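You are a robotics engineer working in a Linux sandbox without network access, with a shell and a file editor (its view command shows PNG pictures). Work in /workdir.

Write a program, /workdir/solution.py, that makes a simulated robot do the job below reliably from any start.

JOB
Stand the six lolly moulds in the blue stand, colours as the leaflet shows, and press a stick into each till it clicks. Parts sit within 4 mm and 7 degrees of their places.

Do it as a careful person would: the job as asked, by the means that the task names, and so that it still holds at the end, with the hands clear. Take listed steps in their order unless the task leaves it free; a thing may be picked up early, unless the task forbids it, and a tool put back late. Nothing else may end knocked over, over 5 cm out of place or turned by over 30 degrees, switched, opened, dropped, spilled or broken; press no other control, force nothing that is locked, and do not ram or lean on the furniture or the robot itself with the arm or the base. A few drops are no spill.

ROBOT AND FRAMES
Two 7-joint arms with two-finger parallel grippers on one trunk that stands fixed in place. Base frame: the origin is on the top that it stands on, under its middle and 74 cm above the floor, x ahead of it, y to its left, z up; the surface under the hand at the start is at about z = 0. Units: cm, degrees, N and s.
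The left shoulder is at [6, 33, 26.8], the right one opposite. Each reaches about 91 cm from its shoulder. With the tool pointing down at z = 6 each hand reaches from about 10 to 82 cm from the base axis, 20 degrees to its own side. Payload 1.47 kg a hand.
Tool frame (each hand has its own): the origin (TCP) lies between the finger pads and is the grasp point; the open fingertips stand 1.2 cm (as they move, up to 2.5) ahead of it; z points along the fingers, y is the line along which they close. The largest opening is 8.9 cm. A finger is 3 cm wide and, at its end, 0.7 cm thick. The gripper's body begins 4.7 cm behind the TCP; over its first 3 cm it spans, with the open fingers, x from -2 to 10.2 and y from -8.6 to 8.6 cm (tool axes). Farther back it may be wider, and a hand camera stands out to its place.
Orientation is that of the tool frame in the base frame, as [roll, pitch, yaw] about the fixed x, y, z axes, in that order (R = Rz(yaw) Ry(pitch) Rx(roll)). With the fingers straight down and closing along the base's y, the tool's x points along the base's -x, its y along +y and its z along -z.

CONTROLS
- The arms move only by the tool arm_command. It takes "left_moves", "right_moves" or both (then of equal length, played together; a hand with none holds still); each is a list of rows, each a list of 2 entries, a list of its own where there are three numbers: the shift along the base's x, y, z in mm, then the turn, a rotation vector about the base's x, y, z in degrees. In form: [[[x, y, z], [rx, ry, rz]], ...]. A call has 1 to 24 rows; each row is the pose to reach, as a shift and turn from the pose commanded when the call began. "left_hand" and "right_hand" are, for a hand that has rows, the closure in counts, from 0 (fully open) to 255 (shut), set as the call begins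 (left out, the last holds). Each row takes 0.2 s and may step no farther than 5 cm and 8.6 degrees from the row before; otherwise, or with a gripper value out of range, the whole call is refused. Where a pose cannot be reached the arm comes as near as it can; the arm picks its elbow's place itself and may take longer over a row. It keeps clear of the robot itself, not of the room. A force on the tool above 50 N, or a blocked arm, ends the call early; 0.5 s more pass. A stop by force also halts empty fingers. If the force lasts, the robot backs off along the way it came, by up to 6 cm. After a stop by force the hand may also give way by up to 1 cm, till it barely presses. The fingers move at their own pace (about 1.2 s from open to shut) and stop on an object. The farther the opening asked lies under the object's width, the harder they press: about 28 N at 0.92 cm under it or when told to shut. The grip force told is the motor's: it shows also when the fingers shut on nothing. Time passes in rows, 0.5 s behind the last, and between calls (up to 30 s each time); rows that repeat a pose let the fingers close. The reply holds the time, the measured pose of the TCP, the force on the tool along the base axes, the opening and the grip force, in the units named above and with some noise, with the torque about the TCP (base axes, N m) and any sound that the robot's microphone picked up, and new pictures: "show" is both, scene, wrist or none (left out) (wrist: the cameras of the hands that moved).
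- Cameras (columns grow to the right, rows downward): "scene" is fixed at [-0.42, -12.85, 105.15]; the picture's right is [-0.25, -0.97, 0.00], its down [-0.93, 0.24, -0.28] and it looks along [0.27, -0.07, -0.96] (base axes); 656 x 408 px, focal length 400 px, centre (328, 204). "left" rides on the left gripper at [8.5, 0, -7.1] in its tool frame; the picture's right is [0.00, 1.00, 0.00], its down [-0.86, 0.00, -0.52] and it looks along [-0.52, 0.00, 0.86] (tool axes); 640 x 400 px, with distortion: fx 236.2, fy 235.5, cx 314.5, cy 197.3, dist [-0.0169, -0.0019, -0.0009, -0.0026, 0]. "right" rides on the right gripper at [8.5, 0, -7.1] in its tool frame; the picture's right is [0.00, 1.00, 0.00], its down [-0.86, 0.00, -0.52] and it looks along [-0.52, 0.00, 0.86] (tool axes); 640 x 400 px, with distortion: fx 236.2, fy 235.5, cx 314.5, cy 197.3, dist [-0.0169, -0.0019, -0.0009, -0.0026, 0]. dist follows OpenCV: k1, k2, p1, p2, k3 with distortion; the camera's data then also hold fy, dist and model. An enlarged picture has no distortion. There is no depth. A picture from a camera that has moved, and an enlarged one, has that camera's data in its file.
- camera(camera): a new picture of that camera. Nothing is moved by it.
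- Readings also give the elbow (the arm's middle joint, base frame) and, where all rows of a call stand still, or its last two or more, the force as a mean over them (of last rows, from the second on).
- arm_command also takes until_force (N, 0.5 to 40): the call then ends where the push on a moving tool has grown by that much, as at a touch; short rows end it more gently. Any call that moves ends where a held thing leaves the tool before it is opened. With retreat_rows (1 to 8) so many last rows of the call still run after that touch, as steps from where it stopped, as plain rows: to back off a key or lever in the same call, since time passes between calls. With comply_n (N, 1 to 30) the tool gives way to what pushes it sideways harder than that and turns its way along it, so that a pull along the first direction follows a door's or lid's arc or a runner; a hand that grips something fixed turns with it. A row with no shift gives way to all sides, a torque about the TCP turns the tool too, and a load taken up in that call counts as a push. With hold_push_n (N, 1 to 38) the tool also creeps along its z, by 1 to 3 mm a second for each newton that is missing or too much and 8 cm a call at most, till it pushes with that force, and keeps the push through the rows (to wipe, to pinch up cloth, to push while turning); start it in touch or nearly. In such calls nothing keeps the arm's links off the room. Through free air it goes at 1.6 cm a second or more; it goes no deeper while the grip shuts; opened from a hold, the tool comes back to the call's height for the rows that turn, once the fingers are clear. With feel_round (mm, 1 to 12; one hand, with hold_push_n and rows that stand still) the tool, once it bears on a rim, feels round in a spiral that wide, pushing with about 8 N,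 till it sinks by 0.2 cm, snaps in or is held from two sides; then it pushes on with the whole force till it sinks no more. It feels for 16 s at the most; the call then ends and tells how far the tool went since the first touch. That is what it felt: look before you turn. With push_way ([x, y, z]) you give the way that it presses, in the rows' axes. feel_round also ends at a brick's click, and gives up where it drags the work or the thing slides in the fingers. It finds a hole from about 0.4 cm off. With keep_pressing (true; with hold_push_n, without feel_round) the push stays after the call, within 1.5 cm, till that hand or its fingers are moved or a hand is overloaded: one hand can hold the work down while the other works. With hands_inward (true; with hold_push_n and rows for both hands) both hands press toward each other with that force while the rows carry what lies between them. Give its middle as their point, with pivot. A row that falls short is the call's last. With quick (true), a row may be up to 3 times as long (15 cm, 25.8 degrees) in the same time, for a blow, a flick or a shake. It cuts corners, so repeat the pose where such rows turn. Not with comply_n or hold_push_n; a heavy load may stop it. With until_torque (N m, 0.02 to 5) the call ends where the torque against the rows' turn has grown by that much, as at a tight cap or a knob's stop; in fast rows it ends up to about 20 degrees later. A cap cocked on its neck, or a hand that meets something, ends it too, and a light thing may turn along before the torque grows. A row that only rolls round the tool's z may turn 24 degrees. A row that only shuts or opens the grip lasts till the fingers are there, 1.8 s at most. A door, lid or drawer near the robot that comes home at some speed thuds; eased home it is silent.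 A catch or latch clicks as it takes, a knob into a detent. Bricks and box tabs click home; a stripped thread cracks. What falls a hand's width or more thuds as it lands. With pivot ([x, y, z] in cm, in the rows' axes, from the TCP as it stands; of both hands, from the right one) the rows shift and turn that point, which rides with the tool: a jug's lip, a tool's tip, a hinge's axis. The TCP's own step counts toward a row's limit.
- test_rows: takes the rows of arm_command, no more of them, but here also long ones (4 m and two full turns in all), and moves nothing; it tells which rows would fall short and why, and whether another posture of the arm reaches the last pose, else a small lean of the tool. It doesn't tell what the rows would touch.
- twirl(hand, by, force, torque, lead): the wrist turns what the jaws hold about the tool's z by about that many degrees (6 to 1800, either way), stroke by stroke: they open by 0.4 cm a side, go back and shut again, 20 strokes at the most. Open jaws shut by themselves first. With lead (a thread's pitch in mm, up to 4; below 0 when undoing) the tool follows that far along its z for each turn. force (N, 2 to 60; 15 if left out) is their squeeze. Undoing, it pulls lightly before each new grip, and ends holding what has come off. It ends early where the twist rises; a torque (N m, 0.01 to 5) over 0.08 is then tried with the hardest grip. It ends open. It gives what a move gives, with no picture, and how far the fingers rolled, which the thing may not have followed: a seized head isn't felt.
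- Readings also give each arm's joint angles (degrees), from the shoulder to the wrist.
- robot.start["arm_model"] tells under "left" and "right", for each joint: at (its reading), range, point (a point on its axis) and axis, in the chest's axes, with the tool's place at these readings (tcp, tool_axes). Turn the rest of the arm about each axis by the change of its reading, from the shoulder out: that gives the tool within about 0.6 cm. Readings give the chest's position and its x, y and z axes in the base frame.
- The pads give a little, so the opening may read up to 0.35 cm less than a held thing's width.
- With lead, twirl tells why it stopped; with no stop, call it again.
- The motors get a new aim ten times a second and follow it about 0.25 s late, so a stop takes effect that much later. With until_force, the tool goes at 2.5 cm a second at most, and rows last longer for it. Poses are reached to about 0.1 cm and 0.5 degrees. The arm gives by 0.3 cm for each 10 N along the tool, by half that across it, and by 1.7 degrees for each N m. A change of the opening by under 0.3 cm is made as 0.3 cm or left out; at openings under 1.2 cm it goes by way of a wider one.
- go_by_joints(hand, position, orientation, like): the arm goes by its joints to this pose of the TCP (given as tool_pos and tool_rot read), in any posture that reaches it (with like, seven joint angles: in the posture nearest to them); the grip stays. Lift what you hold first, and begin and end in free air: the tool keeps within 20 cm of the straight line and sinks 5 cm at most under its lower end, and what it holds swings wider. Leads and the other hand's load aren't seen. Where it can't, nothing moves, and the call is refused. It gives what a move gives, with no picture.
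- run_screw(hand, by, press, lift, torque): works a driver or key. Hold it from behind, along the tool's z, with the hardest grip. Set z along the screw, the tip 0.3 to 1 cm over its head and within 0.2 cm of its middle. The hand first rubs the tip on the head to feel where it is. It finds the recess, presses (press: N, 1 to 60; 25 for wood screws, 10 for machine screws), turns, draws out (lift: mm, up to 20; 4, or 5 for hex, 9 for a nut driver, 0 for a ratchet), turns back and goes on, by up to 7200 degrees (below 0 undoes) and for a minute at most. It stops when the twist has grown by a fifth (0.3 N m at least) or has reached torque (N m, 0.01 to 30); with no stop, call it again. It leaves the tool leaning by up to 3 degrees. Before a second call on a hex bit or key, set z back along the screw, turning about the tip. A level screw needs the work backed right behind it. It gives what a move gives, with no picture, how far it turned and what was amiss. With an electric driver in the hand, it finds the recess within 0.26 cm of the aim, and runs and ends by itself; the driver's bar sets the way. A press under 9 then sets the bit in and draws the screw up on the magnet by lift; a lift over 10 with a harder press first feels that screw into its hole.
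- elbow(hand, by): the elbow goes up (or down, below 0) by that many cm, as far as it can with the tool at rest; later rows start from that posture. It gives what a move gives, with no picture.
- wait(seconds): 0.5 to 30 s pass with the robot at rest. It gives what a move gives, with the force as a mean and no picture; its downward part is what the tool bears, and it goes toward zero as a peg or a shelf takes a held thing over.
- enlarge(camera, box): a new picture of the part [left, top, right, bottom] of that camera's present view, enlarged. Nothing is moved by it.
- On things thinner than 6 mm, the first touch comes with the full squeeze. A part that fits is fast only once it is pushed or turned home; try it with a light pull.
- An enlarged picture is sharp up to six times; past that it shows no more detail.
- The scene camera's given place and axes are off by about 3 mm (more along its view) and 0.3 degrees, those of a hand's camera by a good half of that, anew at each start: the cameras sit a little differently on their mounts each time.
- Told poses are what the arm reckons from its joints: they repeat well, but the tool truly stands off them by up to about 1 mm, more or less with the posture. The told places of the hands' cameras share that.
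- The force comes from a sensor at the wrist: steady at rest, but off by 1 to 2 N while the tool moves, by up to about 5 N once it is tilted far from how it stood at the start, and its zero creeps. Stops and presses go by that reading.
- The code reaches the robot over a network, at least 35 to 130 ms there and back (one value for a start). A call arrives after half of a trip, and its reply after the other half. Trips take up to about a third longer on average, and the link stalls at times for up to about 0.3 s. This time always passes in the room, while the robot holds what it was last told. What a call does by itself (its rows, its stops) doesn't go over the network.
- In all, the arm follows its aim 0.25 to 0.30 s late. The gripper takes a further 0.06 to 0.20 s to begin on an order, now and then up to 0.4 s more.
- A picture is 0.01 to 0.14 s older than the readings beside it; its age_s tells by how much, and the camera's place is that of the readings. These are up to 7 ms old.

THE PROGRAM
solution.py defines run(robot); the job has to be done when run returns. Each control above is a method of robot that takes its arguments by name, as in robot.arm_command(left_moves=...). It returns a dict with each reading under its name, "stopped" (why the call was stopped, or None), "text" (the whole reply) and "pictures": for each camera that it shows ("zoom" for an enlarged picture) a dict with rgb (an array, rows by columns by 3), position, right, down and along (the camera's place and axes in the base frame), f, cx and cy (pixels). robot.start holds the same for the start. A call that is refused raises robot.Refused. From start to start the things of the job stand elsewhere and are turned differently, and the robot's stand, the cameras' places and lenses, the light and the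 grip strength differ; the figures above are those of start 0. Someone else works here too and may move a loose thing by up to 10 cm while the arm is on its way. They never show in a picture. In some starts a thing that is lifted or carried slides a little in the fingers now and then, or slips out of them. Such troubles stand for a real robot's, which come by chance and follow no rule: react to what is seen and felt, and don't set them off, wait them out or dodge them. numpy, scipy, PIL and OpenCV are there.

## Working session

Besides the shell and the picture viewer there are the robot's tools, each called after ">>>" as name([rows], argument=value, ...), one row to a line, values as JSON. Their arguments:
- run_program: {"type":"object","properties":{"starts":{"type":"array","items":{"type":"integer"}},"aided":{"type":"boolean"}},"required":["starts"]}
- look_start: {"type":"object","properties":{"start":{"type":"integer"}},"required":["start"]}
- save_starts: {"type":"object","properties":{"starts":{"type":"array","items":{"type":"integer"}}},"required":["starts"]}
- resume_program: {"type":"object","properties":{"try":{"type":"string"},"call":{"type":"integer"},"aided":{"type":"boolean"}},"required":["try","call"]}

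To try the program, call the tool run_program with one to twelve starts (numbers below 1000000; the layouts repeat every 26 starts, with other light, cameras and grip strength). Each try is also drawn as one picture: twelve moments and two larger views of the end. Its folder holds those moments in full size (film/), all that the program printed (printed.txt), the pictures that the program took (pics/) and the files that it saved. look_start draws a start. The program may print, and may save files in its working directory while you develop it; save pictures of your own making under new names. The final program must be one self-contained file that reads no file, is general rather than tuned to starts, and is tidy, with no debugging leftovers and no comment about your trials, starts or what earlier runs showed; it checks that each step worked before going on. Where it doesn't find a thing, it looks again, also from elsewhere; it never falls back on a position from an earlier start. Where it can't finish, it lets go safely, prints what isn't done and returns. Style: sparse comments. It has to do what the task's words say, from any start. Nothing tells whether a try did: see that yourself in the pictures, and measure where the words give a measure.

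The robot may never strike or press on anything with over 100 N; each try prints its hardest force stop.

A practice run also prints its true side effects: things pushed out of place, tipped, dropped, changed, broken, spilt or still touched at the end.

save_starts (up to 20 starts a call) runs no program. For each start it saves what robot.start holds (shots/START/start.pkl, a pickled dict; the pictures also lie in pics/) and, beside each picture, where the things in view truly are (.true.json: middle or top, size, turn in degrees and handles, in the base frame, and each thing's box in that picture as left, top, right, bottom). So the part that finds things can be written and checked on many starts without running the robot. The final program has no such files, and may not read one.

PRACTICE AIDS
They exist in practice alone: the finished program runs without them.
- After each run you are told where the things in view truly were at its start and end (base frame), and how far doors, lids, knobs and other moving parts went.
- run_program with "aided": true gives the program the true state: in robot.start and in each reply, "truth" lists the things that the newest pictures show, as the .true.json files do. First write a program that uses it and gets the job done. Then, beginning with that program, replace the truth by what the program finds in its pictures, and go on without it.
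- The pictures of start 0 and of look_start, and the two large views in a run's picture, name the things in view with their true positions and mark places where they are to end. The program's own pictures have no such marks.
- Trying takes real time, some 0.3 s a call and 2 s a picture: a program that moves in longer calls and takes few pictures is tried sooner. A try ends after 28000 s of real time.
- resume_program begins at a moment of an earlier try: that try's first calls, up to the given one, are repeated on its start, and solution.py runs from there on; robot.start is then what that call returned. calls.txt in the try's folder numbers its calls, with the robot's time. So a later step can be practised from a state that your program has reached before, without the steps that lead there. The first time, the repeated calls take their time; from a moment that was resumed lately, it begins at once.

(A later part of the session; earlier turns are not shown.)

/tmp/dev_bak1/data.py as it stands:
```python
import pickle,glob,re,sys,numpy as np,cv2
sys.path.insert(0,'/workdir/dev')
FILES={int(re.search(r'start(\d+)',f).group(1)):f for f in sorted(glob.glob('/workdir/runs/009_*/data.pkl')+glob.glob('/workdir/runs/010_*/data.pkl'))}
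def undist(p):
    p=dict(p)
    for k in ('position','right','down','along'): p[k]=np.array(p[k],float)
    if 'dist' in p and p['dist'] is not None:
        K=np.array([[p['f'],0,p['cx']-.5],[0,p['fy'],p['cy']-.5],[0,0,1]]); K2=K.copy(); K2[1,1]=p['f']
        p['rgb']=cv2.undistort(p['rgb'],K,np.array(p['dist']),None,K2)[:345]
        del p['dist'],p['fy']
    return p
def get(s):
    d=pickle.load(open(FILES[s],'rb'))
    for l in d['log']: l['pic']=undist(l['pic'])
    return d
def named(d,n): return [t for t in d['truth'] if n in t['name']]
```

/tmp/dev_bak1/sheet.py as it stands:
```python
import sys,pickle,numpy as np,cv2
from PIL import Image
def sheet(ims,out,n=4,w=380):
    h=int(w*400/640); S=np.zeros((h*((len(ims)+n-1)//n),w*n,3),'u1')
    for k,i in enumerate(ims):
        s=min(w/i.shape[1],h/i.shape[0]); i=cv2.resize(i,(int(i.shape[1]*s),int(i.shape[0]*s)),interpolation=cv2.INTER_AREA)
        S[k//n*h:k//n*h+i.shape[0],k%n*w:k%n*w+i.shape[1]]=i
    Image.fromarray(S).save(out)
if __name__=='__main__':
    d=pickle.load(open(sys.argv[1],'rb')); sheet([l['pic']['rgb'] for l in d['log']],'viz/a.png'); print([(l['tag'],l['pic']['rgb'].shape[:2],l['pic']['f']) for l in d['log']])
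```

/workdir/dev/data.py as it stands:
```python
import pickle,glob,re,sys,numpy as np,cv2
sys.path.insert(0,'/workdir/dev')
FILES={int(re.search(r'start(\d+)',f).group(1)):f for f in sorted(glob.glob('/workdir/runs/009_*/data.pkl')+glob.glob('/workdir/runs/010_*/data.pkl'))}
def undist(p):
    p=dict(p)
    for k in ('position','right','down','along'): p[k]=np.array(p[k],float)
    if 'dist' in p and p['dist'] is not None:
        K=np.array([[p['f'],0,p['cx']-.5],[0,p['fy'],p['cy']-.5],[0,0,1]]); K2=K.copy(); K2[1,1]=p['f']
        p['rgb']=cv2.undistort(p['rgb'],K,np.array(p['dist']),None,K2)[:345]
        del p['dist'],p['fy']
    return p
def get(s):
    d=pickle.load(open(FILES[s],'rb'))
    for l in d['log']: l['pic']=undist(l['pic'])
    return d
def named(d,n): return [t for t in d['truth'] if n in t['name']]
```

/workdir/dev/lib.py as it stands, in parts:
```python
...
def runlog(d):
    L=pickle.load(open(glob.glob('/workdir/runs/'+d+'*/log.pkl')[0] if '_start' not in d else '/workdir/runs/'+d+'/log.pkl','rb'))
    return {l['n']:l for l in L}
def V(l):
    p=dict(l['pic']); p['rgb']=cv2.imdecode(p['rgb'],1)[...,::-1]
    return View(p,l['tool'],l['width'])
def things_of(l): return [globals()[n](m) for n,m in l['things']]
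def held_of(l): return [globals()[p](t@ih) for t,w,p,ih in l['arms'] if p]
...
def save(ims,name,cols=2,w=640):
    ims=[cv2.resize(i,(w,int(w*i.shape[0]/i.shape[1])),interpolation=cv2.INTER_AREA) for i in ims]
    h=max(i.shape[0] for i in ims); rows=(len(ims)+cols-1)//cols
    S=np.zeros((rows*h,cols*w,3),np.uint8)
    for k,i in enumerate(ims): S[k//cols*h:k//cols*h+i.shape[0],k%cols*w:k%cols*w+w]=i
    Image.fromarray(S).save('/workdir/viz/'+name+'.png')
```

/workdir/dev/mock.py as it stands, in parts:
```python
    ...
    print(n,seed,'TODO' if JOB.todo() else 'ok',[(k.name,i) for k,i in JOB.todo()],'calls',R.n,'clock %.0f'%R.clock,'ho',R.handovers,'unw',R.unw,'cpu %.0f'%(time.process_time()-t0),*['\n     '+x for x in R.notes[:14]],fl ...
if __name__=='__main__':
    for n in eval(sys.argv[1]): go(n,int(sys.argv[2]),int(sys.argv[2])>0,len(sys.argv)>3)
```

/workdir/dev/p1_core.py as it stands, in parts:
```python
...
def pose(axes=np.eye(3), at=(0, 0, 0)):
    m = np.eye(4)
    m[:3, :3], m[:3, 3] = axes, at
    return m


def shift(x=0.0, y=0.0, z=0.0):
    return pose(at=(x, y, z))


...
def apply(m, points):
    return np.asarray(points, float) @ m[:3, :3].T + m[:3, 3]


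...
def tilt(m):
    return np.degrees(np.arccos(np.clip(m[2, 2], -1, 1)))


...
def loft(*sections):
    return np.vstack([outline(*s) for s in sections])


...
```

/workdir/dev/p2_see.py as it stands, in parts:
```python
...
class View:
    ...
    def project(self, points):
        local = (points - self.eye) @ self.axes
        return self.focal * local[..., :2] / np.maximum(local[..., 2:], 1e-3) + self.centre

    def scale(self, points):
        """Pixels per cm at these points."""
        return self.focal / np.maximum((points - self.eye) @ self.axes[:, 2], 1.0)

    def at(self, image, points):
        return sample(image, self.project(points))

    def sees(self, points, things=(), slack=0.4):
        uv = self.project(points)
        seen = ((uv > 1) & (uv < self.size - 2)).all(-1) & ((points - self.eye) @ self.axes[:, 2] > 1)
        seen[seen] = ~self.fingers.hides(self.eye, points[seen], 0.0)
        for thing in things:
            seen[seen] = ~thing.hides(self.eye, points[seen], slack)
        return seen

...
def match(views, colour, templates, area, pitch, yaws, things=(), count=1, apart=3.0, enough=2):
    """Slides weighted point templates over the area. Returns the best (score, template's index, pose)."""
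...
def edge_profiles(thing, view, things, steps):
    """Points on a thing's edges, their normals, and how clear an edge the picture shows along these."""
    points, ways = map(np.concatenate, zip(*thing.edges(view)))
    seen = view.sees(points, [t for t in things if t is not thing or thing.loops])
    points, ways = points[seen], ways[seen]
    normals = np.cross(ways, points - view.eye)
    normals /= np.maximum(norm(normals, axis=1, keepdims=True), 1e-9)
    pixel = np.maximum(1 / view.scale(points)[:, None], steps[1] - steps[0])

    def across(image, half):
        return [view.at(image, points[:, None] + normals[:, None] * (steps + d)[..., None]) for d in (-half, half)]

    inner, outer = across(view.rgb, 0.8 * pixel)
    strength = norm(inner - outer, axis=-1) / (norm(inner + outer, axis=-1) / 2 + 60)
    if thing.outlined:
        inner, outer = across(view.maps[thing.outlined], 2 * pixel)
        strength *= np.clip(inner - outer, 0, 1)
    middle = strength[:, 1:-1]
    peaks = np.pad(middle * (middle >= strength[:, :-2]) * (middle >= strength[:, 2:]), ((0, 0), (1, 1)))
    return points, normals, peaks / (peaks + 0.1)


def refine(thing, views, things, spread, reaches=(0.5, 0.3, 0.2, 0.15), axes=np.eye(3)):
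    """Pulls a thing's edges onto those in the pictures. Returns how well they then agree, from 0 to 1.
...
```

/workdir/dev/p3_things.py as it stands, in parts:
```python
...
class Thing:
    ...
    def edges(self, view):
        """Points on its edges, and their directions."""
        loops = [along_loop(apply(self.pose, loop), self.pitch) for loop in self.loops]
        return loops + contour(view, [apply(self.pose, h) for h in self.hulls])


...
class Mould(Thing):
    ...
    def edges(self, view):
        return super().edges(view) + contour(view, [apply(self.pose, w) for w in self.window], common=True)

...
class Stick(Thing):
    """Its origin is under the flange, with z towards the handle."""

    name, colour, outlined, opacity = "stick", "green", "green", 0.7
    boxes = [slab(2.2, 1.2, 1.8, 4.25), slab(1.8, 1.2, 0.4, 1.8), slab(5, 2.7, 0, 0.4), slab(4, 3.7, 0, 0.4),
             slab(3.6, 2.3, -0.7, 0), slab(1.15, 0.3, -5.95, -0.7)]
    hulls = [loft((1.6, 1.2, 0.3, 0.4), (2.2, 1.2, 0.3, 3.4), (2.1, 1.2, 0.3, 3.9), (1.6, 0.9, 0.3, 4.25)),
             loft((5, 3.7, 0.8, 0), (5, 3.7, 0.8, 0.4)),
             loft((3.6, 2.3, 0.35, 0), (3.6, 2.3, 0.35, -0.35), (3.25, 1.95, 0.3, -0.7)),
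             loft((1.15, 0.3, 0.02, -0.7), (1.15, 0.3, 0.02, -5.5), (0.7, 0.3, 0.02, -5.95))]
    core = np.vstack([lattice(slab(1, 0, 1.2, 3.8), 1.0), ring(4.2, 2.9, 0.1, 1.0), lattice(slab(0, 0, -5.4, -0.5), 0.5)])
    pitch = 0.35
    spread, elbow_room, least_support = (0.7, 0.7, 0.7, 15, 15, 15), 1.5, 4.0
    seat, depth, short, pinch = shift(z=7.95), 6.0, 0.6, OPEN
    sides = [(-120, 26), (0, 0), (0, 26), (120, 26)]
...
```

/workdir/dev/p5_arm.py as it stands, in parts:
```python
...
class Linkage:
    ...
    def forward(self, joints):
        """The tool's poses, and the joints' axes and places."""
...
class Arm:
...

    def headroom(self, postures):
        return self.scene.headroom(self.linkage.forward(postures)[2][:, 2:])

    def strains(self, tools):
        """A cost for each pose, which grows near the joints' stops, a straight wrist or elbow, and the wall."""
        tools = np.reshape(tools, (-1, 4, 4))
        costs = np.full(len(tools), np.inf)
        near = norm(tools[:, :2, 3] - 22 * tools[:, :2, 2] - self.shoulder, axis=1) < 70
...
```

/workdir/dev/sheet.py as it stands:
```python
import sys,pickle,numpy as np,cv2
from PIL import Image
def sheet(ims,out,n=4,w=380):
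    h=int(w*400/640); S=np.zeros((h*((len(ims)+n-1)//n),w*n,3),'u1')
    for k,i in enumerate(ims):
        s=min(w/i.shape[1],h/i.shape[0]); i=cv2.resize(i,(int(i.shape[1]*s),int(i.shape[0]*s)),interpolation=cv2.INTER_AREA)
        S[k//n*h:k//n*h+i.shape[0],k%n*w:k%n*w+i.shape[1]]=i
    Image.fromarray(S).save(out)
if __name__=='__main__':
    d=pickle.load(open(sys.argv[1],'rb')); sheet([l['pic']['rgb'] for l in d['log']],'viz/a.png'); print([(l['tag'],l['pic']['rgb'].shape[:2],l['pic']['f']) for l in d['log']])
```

View /workdir/viz/a.png

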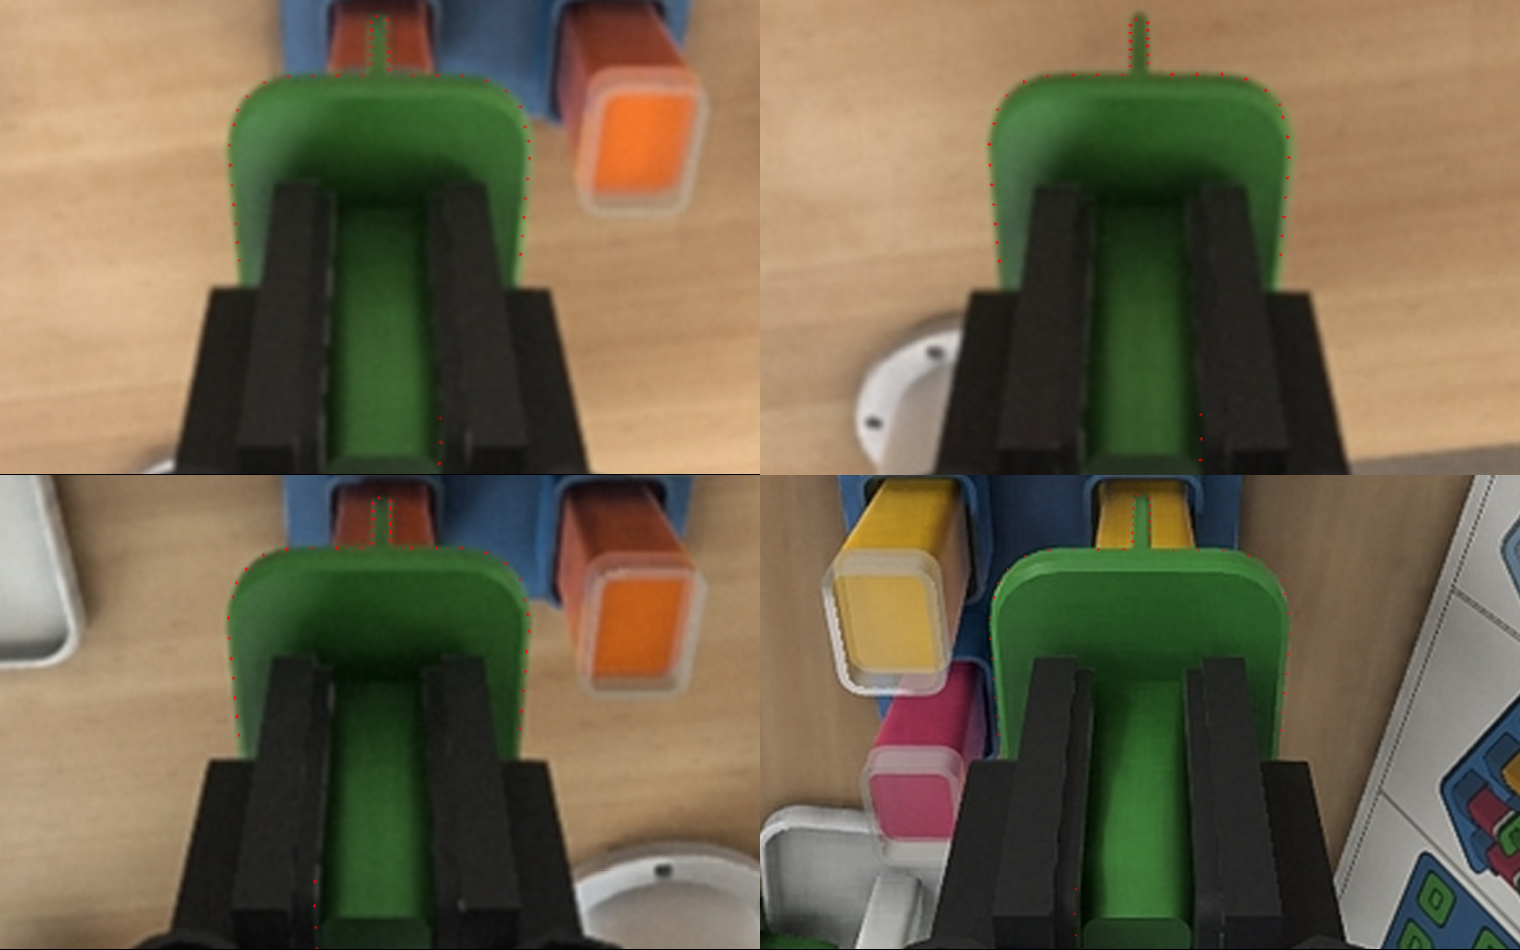

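```bash
cd /workdir && cat > /tmp/a1.py <<'E'
exec(open('/workdir/dev/lib.py').read())
ims=[]
for r,n in (('017_start2',187),('016_start4',190)):
    L=runlog(r); l=L[n]; v=V(l)
    p=held_of(l)[0]
    q=refine(p,[v],[],(0.6,0.12,0.6,1.5,12,2),(0.6,0.35,0.2,0.1,0.07),l['tool'][:3,:3])
    im=cv2.resize(np.uint8(255*(v.rgb/255)**.7),None,fx=3,fy=3,interpolation=cv2.INTER_CUBIC)
    for h in p.hulls:
        for u in (v.project(apply(p.pose,h))+.5)*3-.5: cv2.circle(im,tuple(np.int32(np.rint(u*8))),8,(255,0,0),-1,shift=3)
    u=(v.project(p.pose[:3,3])+.5)*3; R=int(v.scale(p.middle)*3)
    ims.append(cv2.getRectSubPix(im,(8*R,11*R),(float(u[0]),float(u[1]+2*R))))
save(ims,'a',2,660)
E
python3 /tmp/a1.py
```

```text
(no output)
```

View /workdir/viz/a.png

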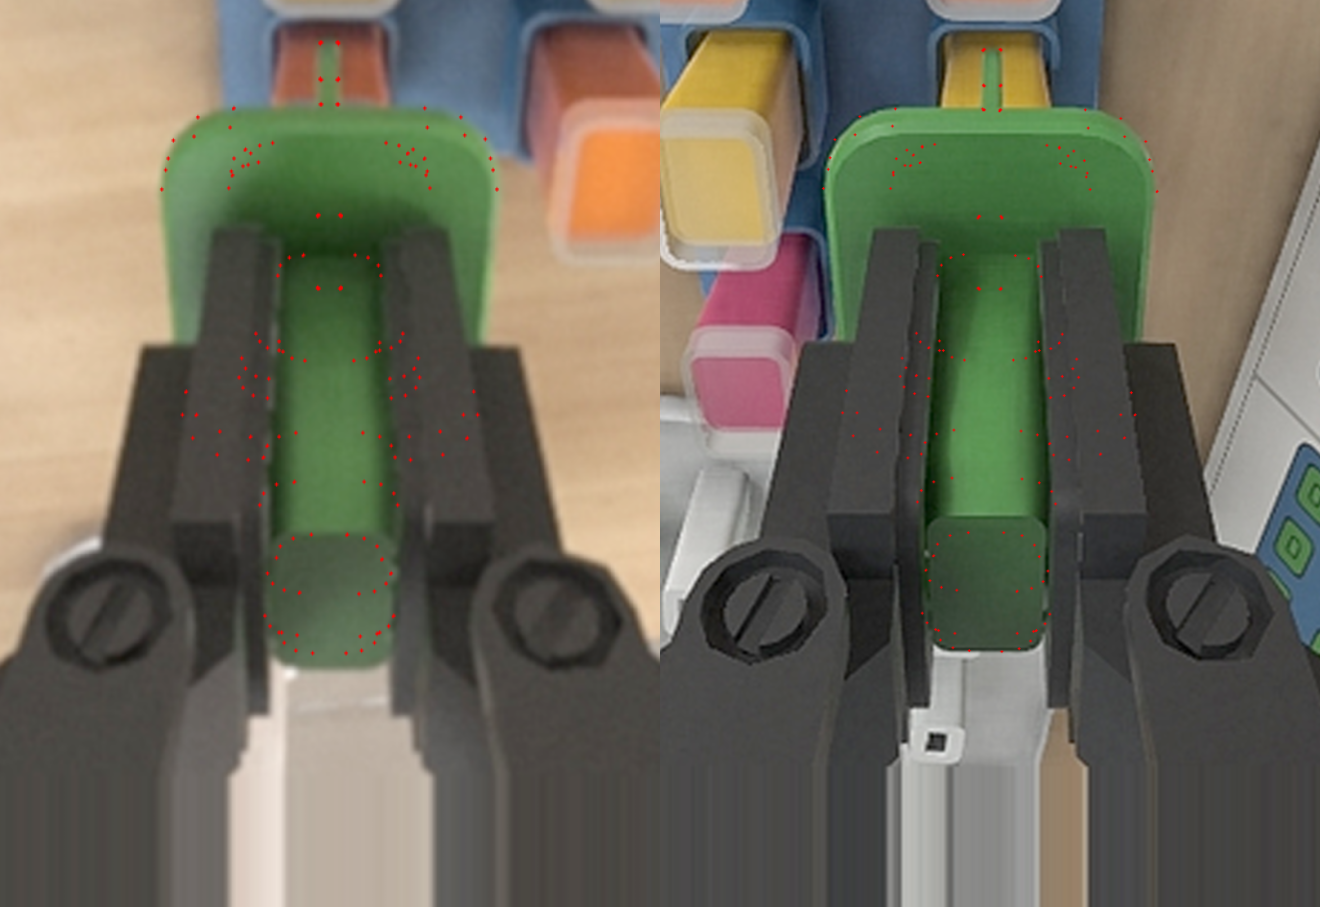

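```bash
cd /workdir && cat > /tmp/a2.py <<'E'
exec(open('/workdir/dev/lib.py').read())
import re
CASES=[]
for r in ('015_start1','016_start3','016_start4','017_start2','017_start0','016_start2'):
    L=runlog(r)
    for line in open('runs/%s/log.txt'%r):
        m=re.match(r'#(\d+) held (\w+) top',line)
        if m and int(m[1]) in L and L[int(m[1])]['hand']==m[2]:
            l=L[int(m[1])]; CASES.append((r,l,V(l)))
def true(l,part):
    c=apply(part.pose,(0,0,-.85) if isinstance(part,Stick) else (0,0,4))
    T=[t for t in l['truth'] if t['name'].endswith('lolly '+part.name)]
    t=min(T,key=lambda t:norm(c-t['centre'])); return l['tool'][:3,:3].T@(c-t['centre']),tilt(part.pose)-t['tilt']
def ev(name):
    res={}
    for r,l,v in CASES:
        t,w,p,ih=[a for a in l['arms'] if a[2]][0]; p=globals()[p](t@ih)
        q=refine(p,[v],things_of(l),(0.6,0.12,0.6,1.5,12,2),(0.6,0.35,0.2,0.1,0.07),l['tool'][:3,:3])
        e,dt=true(l,p); res.setdefault((p.name,r,l['hand']),[]).append([*e,dt,q])
    print(name)
    for kind in ('stick','mould'):
        A=[]
        for k,x in res.items():
            if k[0]==kind: print('  ',k,len(x),np.mean(x,0),np.std(x,0)[:4]); A+=x
        print('  rms',kind,np.sqrt(np.mean(np.square(A),0)))
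if __name__=='__main__':
    ev('old')
    def edge_profiles(thing, view, things, steps):
        points, ways = map(np.concatenate, zip(*thing.edges(view)))
        seen = view.sees(points, [t for t in things if t is not thing or thing.loops])
        points, ways = points[seen], ways[seen]
        normals = np.cross(ways, points - view.eye)
        normals /= np.maximum(norm(normals, axis=1, keepdims=True), 1e-9)
        pixel = np.maximum(1 / view.scale(points)[:, None], steps[1] - steps[0])
        def across(image, half):
            return [view.at(image, points[:, None] + normals[:, None] * (steps + d)[..., None]) for d in (-half, half)]
        inner, outer = across(view.rgb, 0.8 * pixel)
        slope = norm(inner - outer, axis=-1)
        peaks = slope * np.pad((slope[:, 1:-1] >= slope[:, :-2]) & (slope[:, 1:-1] >= slope[:, 2:]), ((0, 0), (1, 1)))
        peaks /= norm(inner + outer, axis=-1) / 2 + 60
        if thing.outlined:
            inner, outer = across(view.maps[thing.outlined], 2 * pixel)
            peaks *= np.clip(inner - outer, 0, 1)
        return points, normals, peaks / (peaks + 0.1)
    ev('new')
    Stick.hulls[0]=loft((1.6, 1.2, 0.3, 0.4), (2.2, 1.2, 0.3, 3.4), (1.8, 1.15, 0.3, 4.2))
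    ev('new+top')
E
python3 /tmp/a2.py
```

```text
old
   ('stick', '015_start1', 'right') 5 [-0.05 -0.01  0.   -0.34  0.6 ] [0.04 0.03 0.03 0.25]
   ('stick', '016_start3', 'right') 6 [-0.05  0.03  0.13 -0.65  0.52] [0.06 0.04 0.08 0.3 ]
   ('stick', '016_start4', 'right') 5 [-0.01  0.03  0.06 -0.79  0.59] [0.02 0.01 0.06 0.67]
   ('stick', '016_start4', 'left') 1 [-0.18  0.04  0.21 -0.19  0.58] [0. 0. 0. 0.]
   ('stick', '017_start2', 'right') 3 [-0.2  -0.01  0.24 -0.23  0.49] [0.07 0.02 0.12 0.52]
   ('stick', '017_start2', 'left') 3 [-0.11 -0.02 -0.07  0.08  0.57] [0.03 0.01 0.04 0.68]
   ('stick', '016_start2', 'right') 5 [-0.19 -0.02  0.3   0.13  0.49] [0.09 0.04 0.1  0.62]
  rms stick [0.13 0.04 0.19 0.7  0.55]
   ('mould', '015_start1', 'right') 6 [ 0.02 -0.04  0.04  0.28  0.54] [0.07 0.03 0.04 0.15]
   ('mould', '016_start3', 'left') 2 [-0.01 -0.05  0.19  0.33  0.52] [0.1  0.   0.01 0.04]
   ('mould', '016_start3', 'right') 6 [0.   0.03 0.2  0.83 0.47] [0.08 0.04 0.12 0.78]
   ('mould', '016_start4', 'right') 6 [0.02 0.02 0.14 0.98 0.55] [0.02 0.05 0.05 0.63]
   ('mould', '017_start2', 'right') 4 [-0.09 -0.04  0.23  0.32  0.39] [0.1  0.04 0.04 0.6 ]
   ('mould', '017_start2', 'left') 3 [-0.02  0.03 -0.02  0.34  0.51] [0.05 0.   0.01 0.07]
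   ('mould', '017_start0', 'left') 3 [ 0.03 -0.02  0.17  0.86  0.44] [0.1  0.01 0.05 0.5 ]
   ('mould', '016_start2', 'right') 5 [-0.06 -0.01  0.27  0.69  0.4 ] [0.09 0.02 0.07 0.68]
   ('mould', '016_start2', 'left') 1 [ 0.04 -0.01 -0.04  0.59  0.55] [0. 0. 0. 0.]
  rms mould [0.09 0.04 0.19 0.87 0.49]
new
   ('stick', '015_start1', 'right') 5 [-0.05 -0.    0.   -0.21  0.6 ] [0.03 0.04 0.03 0.55]
   ('stick', '016_start3', 'right') 6 [-0.03  0.03  0.12 -0.91  0.54] [0.05 0.03 0.06 0.25]
   ('stick', '016_start4', 'right') 5 [-0.01  0.03  0.07 -0.83  0.59] [0.03 0.01 0.05 0.84]
   ('stick', '016_start4', 'left') 1 [-0.1   0.04  0.09 -0.41  0.6 ] [0. 0. 0. 0.]
   ('stick', '017_start2', 'right') 3 [-0.18 -0.01  0.24 -0.55  0.49] [0.06 0.02 0.11 0.61]
   ('stick', '017_start2', 'left') 3 [-0.12 -0.02 -0.04  0.24  0.59] [0.03 0.   0.06 0.42]
   ('stick', '016_start2', 'right') 5 [-0.14 -0.02  0.26 -0.36  0.49] [0.08 0.05 0.11 0.71]
  rms stick [0.11 0.04 0.17 0.85 0.55]
   ('mould', '015_start1', 'right') 6 [ 0.02 -0.04  0.04  0.32  0.53] [0.07 0.03 0.04 0.15]
   ('mould', '016_start3', 'left') 2 [-0.02 -0.05  0.19  0.26  0.53] [0.11 0.   0.02 0.01]
   ('mould', '016_start3', 'right') 6 [-0.01  0.03  0.18  0.55  0.48] [0.1  0.04 0.12 0.94]
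   ('mould', '016_start4', 'right') 6 [0.01 0.02 0.19 1.27 0.56] [0.02 0.05 0.07 0.59]
   ('mould', '017_start2', 'right') 4 [-0.08 -0.04  0.22  0.26  0.4 ] [0.09 0.04 0.04 0.62]
   ('mould', '017_start2', 'left') 3 [-0.02  0.03 -0.01  0.37  0.52] [0.04 0.   0.01 0.06]
   ('mould', '017_start0', 'left') 3 [ 0.03 -0.03  0.16  0.72  0.48] [0.08 0.01 0.03 0.54]
   ('mould', '016_start2', 'right') 5 [-0.05 -0.    0.22  0.36  0.42] [0.07 0.02 0.07 0.5 ]
   ('mould', '016_start2', 'left') 1 [-0.08 -0.02  0.04  0.16  0.52] [0. 0. 0. 0.]
  rms mould [0.08 0.04 0.18 0.85 0.49]
new+top
   ('stick', '015_start1', 'right') 5 [-0.06 -0.01  0.02 -0.17  0.61] [0.03 0.03 0.04 0.65]
   ('stick', '016_start3', 'right') 6 [-0.06  0.03  0.16 -0.69  0.57] [0.04 0.03 0.06 0.29]
   ('stick', '016_start4', 'right') 5 [-0.02  0.02  0.07 -0.73  0.63] [0.01 0.01 0.05 0.59]
   ('stick', '016_start4', 'left') 1 [-0.13  0.03  0.15 -0.49  0.62] [0. 0. 0. 0.]
   ('stick', '017_start2', 'right') 3 [-0.19 -0.02  0.27 -0.78  0.5 ] [0.07 0.02 0.12 0.38]
   ('stick', '017_start2', 'left') 3 [-0.12 -0.02 -0.07  0.45  0.59] [0.03 0.   0.04 0.59]
   ('stick', '016_start2', 'right') 5 [-0.17 -0.02  0.31 -0.22  0.49] [0.09 0.05 0.08 0.68]
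  rms stick [0.12 0.04 0.19 0.77 0.58]
   ('mould', '015_start1', 'right') 6 [ 0.02 -0.04  0.04  0.32  0.53] [0.07 0.03 0.04 0.15]
   ('mould', '016_start3', 'left') 2 [-0.02 -0.05  0.19  0.26  0.53] [0.11 0.   0.02 0.01]
   ('mould', '016_start3', 'right') 6 [-0.01  0.03  0.18  0.55  0.48] [0.1  0.04 0.12 0.94]
   ('mould', '016_start4', 'right') 6 [0.01 0.02 0.19 1.27 0.56] [0.02 0.05 0.07 0.59]
   ('mould', '017_start2', 'right') 4 [-0.08 -0.04  0.22  0.26  0.4 ] [0.09 0.04 0.04 0.62]
   ('mould', '017_start2', 'left') 3 [-0.02  0.03 -0.01  0.37  0.52] [0.04 0.   0.01 0.06]
   ('mould', '017_start0', 'left') 3 [ 0.03 -0.03  0.16  0.72  0.48] [0.08 0.01 0.03 0.54]
   ('mould', '016_start2', 'right') 5 [-0.05 -0.    0.22  0.36  0.42] [0.07 0.02 0.07 0.5 ]
   ('mould', '016_start2', 'left') 1 [-0.08 -0.02  0.04  0.16  0.52] [0. 0. 0. 0.]
  rms mould [0.08 0.04 0.18 0.85 0.49]
```

```bash
cd /workdir && python3 - <<'E'
p='dev/p2_see.py'; s=open(p).read()
old=s[s.index("    strength = norm(inner - outer, axis=-1) / (norm"):s.index("    return points, normals, peaks / (peaks + 0.1)")]
new='''    slope = norm(inner - outer, axis=-1)
    peaks = slope * np.pad(slope[:, 1:-1] >= np.maximum(slope[:, :-2], slope[:, 2:]), ((0, 0), (1, 1)))
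    peaks /= norm(inner + outer, axis=-1) / 2 + 60
    if thing.outlined:
        inner, outer = across(view.maps[thing.outlined], 2 * pixel)
        peaks *= np.clip(inner - outer, 0, 1)
'''
open(p,'w').write(s.replace(old,new))
p='dev/p3_things.py'; s=open(p).read()
s=s.replace("(2.2, 1.2, 0.3, 3.4), (2.1, 1.2, 0.3, 3.9), (1.6, 0.9, 0.3, 4.25)),","(2.2, 1.2, 0.3, 3.4), (1.8, 1.15, 0.3, 4.2)),")
open(p,'w').write(s)
E
cat > /tmp/a3.py <<'E'
exec(open('/tmp/a2.py').read().split("if __name__")[0])
for r,l,v in CASES:
    t,w,p,ih=[a for a in l['arms'] if a[2]][0]; p=globals()[p](t@ih)
    if p.name!='stick' or l['hand']!='right': continue
    q=refine(p,[v],things_of(l),(0.6,0.12,0.6,1.5,12,2),(0.6,0.35,0.2,0.1,0.07),l['tool'][:3,:3])
    steps=np.linspace(-.3,.3,61); P,N,C=edge_profiles(p,v,things_of(l),steps)
    P=apply(inv(p.pose),P); N=N@p.pose[:3,:3]; off=steps[C.argmax(1)]
    sx=np.sign(apply(inv(p.pose),v.eye)[0]); P[:,0]*=sx; N[:,0]*=sx
    G={'side':(abs(P[:,2]-.2)<.3)&(abs(N[:,1])>.9),'flfar':(abs(P[:,2]-.2)<.3)&(abs(N[:,1])<.3),'tip':(P[:,2]<-5)&(abs(N[:,1])<.5),'blade':(P[:,2]<-1)&(abs(N[:,1])>.9),'top':(P[:,2]>3)&(abs(N[:,1])<.5)}
    print(r,l['n'],true(l,p)[0],' '.join('%s n%d %.3f'%(k,m.sum(),np.median(off[m])) for k,m in G.items() if m.any()))
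E
python3 /tmp/a3.py
```

```text
015_start1 165 [-0.06 -0.01 -0.05] side n17 -0.010 flfar n9 0.000 tip n1 -0.030 blade n10 0.000 top n4 0.010
015_start1 360 [-0.06 -0.01  0.02] side n18 -0.060 flfar n9 0.000 tip n1 0.030 blade n13 0.010 top n4 0.010
015_start1 514 [-0.04  0.01  0.02] side n18 -0.050 flfar n8 0.010 tip n1 0.000 blade n11 -0.010 top n4 0.005
015_start1 563 [-0.11 -0.06  0.07] side n18 0.010 flfar n9 0.000 tip n1 0.050 blade n10 -0.010 top n4 0.055
015_start1 613 [-0.02  0.04  0.04] side n18 -0.020 flfar n9 0.000 tip n1 0.100 blade n13 0.010 top n4 0.050
016_start3 169 [-0.1   0.04  0.22] side n17 -0.030 flfar n9 0.010 tip n1 0.000 blade n12 0.000 top n4 0.050
016_start3 185 [-0.11  0.05  0.25] side n18 0.000 flfar n9 0.010 tip n1 0.000 blade n12 -0.005 top n4 0.070
016_start3 229 [-0.02  0.06  0.1 ] side n18 -0.010 flfar n9 0.010 tip n1 0.010 blade n11 -0.030 top n4 0.010
016_start3 274 [-0.07  0.07  0.14] side n16 -0.030 flfar n9 0.010 tip n1 -0.010 blade n12 -0.005 top n4 0.010
016_start3 359 [0.01 0.01 0.11] side n18 -0.030 flfar n9 0.010 blade n11 -0.010 top n4 0.000
016_start3 486 [-0.05 -0.03  0.12] side n17 0.000 flfar n9 0.010 tip n1 -0.010 blade n13 0.020 top n4 0.010
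016_start4 190 [-0.02  0.05  0.07] side n18 -0.010 flfar n9 0.010 tip n1 0.010 blade n13 0.000 top n4 0.010
016_start4 207 [0.   0.02 0.01] side n18 -0.040 flfar n9 0.020 tip n1 -0.010 blade n13 0.010 top n4 0.010
016_start4 256 [-0.04  0.02  0.03] side n21 0.000 flfar n9 0.010 tip n1 0.000 blade n11 0.000 top n4 0.025
016_start4 335 [-0.02  0.03  0.1 ] side n17 -0.010 flfar n9 0.020 tip n1 -0.020 blade n13 0.000 top n4 0.010
016_start4 424 [-0.02  0.01  0.15] side n18 -0.005 flfar n9 0.010 tip n1 -0.040 blade n13 0.000 top n4 0.025
017_start2 170 [-0.24 -0.04  0.36] side n18 0.000 flfar n9 0.000 tip n1 0.030 blade n13 -0.010 top n4 0.130
017_start2 187 [-0.23 -0.02  0.35] side n18 -0.010 flfar n9 0.000 tip n4 -0.155 blade n14 -0.025 top n4 0.120
017_start2 207 [-0.08  0.    0.1 ] side n19 0.000 flfar n9 0.020 tip n1 -0.110 blade n13 -0.010 top n4 0.010
016_start2 177 [-0.13 -0.07  0.31] side n18 -0.010 flfar n9 0.000 tip n1 -0.270 blade n14 -0.015 top n4 0.100
016_start2 194 [-0.27 -0.04  0.33] side n18 0.005 flfar n9 0.000 tip n1 0.080 blade n12 0.000 top n4 0.135
016_start2 204 [-0.29 -0.05  0.36] side n18 0.000 flfar n9 0.000 tip n1 0.000 blade n17 0.020 top n4 0.140
016_start2 220 [-0.07  0.06  0.15] side n18 0.000 flfar n9 0.010 tip n1 -0.020 blade n12 -0.020 top n4 0.005
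016_start2 305 [-0.09 -0.02  0.4 ] side n18 0.000 flfar n9 0.000 tip n1 -0.150 blade n14 -0.015 top n4 0.110
```

```bash
cd /workdir && python3 - <<'E'
p='dev/p5_arm.py'; s=open(p).read()
s=s.replace("""    def headroom(self, postures):
        return self.scene.headroom(self.linkage.forward(postures)[2][:, 2:])
""","""    def headroom(self, postures):
        \"\"\"How much nearer each posture could come to the leaflet, the wall or the other arm's shoulder.\"\"\"
        tools, _, points = self.linkage.forward(postures)
        links = np.concatenate([points[:, 2:], (tools @ shift(z=-8))[:, None, :3, 3]], axis=1)
        apart = norm(links[..., :2] - self.shoulder * (1, -1), axis=2).min(1)
        return np.minimum(self.scene.headroom(points[:, 2:]), apart - 20.8)
""")
open(p,'w').write(s)
E
(python3 /tmp/d1.py 13; python3 /tmp/d1.py 14; python3 /tmp/d1.py 0) > /tmp/m0.txt 2>&1 & (python3 /tmp/d1.py 25;  python3 /tmp/d1.py 10;  python3 /tmp/d1.py 8) > /tmp/m1.txt 2>&1; wait; cat /tmp/m0.txt /tmp/m1.txt
```

```text
13 0 ok [] calls 315 clock 534 ho 2 unw 8 cpu 20 
     #214 short left [ 29.95 -35.39  18.56 -86.28 178.47] [ 70.  56.   0.  41.   1.  79. -16.] 
     #215 Setback the arm fell short
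14 0 ok [] calls 327 clock 578 ho 4 unw 6 cpu 24
0 0 ok [] calls 354 clock 641 ho 5 unw 16 cpu 26
FAIL left 4 joints [ -5.  -5.   0. 155.  62.  74. -35.] [ 32.12  16.07  13.28   0.   117.63] in_hand [ -0. 180.  -0.]
 other True [ 21.   -58.98  39.   -60.   180.  ]
 way 0.66 [ 34.22 -28.88  12.   -87.   179.97] [[ 65.  51.   0.  39.   0.  90. -22.]] [[ 65.  50.   0.  62.   0.  69. -22.]]
  room 3.593815326690674
  h 0 23 minroom 0.12 (array([ 60.,  52.,  16.,  38., -13.,  91., -18.]), np.float64(7.1)) (array([ 56.,  51.,  16.,  61., -13.,  70., -16.]), np.float64(7.1))
  h 27 0 minroom 3.59 None None
  h 40 0 minroom 3.59 None None
 way 2.05 [ 34.21 -28.88  12.    93.   179.96] [[ 65.  51.   0.  39.   0.  90. 158.]] [[ 65.  50.   0.  62.   0.  69. 158.]]
  room 3.59352445602417
  h 0 25 minroom 0.48 (array([ 65.,  51.,   0.,  39.,  -0.,  90., 159.]), np.float64(6.6)) (array([ 65.,  50.,   0.,  62.,  -0.,  69., 159.]), np.float64(6.6))
  h 27 0 minroom 3.59 None None
  h 40 0 minroom 3.59 None None
FAIL left 4 joints [ 16.  -5.   0. 150.  77.  51. -45.] [ 39.     8.89  13.38  -0.   127.51] in_hand [  0. 180.  -0.]
 other True [ 21.   -58.97  39.   -60.   180.  ]
 way 0.47 [ 34.91 -28.27  11.96 -88.23 179.95] [[ 65.  50.   0.  42.  -0.  88. -23.]] [[ 65.  49.   0.  63.  -0.  68. -23.]]
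  room 3.596071243286133
  h 0 20 minroom 0.14 (array([ 62.,  50.,   6.,  42.,  -5.,  89., -22.]), np.float64(7.6)) (array([ 61.,  49.,   6.,  63.,  -5.,  68., -21.]), np.float64(7.6))
  h 27 0 minroom 3.6 None None
  h 40 0 minroom 3.6 None None
 way 1.73 [ 34.91 -28.27  11.96  91.77 179.96] [[ 65.  50.   0.  42.  -0.  89. 157.]] [[ 65.  49.   0.  63.  -0.  68. 157.]]
  room 3.5944645404815674
  h 0 25 minroom 0.12 (array([ 68.,  50.,  -9.,  42.,   7.,  89., 154.]), np.float64(7.0)) (array([ 70.,  49.,  -9.,  63.,   7.,  68., 153.]), np.float64(6.9))
  h 27 0 minroom 3.59 None None
  h 40 0 minroom 3.59 None None
8 0 ok [] calls 356 clock 636 ho 5 unw 12 cpu 25
```

```bash
cd /workdir && grep -n "def headroom" -A7 dev/p5_arm.py && grep -n "EASY =\|LIMITS =" dev/p5_arm.py && grep -n "slope" dev/p2_see.py && sed -n '/def insert/,/def put_down/p' dev/p6_job.py
```

```text
111:    def headroom(self, postures):
112-        """How much nearer each posture could come to the leaflet, the wall or the other arm's shoulder."""
113-        tools, _, points = self.linkage.forward(postures)
114-        links = np.concatenate([points[:, 2:], (tools @ shift(z=-8))[:, None, :3, 3]], axis=1)
115-        apart = norm(links[..., :2] - self.shoulder * (1, -1), axis=2).min(1)
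116-        return np.minimum(self.scene.headroom(points[:, 2:]), apart - 20.8)
117-
118-    def strains(self, tools):
75:    EASY = np.array([(-100, 100), (-60, 45), (-90, 90), (60, 150), (-80, 80), (38, 125), (-100, 100)])
76:    LIMITS = np.array([(-150, 150), (-105, 95), (-170, 170), (25, 178), (-150, 150), (6, 165), (-166, 166)])
133:    slope = norm(inner - outer, axis=-1)
134:    peaks = slope * np.pad(slope[:, 1:-1] >= np.maximum(slope[:, :-2], slope[:, 2:]), ((0, 0), (1, 1)))
    def insert(self, arm, k):
        kind = type(arm.part)
        for _ in range(3):
            goal = self.aim_at(arm, k)
            above = shift(z=arm.aim[2, 3] - goal[2, 3]) @ goal
            arm.clicked = False
            arm.follow(straight(arm.aim, above, 1.0) + straight(above, shift(z=kind.depth + 2.5) @ goal, 1.5))
            if not arm.line(shift(z=0.8) @ goal, 0.42, until_force=5):
                arm.line(shift(z=-0.5) @ goal, 0.08, until_force=4, loaded=True)
            if not arm.clicked and (abs(arm.tool[2, 3] - goal[2, 3]) > kind.short or not arm.holds()):
                self.fit_held(arm, arm.look(arm.load()[0].cloud, 2.5))
            height = (arm.load()[0].pose - self.scene.seat(kind, k))[2, 3]
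            if arm.clicked or abs(height) <= kind.short:
                return
            arm.line(above, 1.5)
        raise Setback(f"the {kind.name} does not go in")

    def press(self, arm):
        for force in (12, 25, 39, 39):
            if not arm.clicked:
                arm.line(shift(z=-2.0) @ arm.aim, 0.1, until_force=force, loaded=True)

    def confirm(self, arm, kind, k):
        """Lets go of the part and looks whether it sits in seat k."""
        scene, clicked = self.scene, arm.clicked
        self.release(arm)
        self.leads[kind].append(scene.seat(kind, k)[:3, 3])
        view = arm.look(np.vstack([scene.stand.cloud, kind(scene.seat(kind, k)).cloud]), 1)
        scene.follow_stand([view], [kind(scene.seat(kind, k))])
        if not scene.seen_in_seat(kind, k, view):
            raise Setback(f"the {kind.name} is not to be seen in its place")
        if kind is Stick and not clicked:
            print("A stick went home under the full push, but no click was heard.")
        self.leads[kind].pop()
        scene.done[kind].add(k)

    def put_down(self, arm):
```

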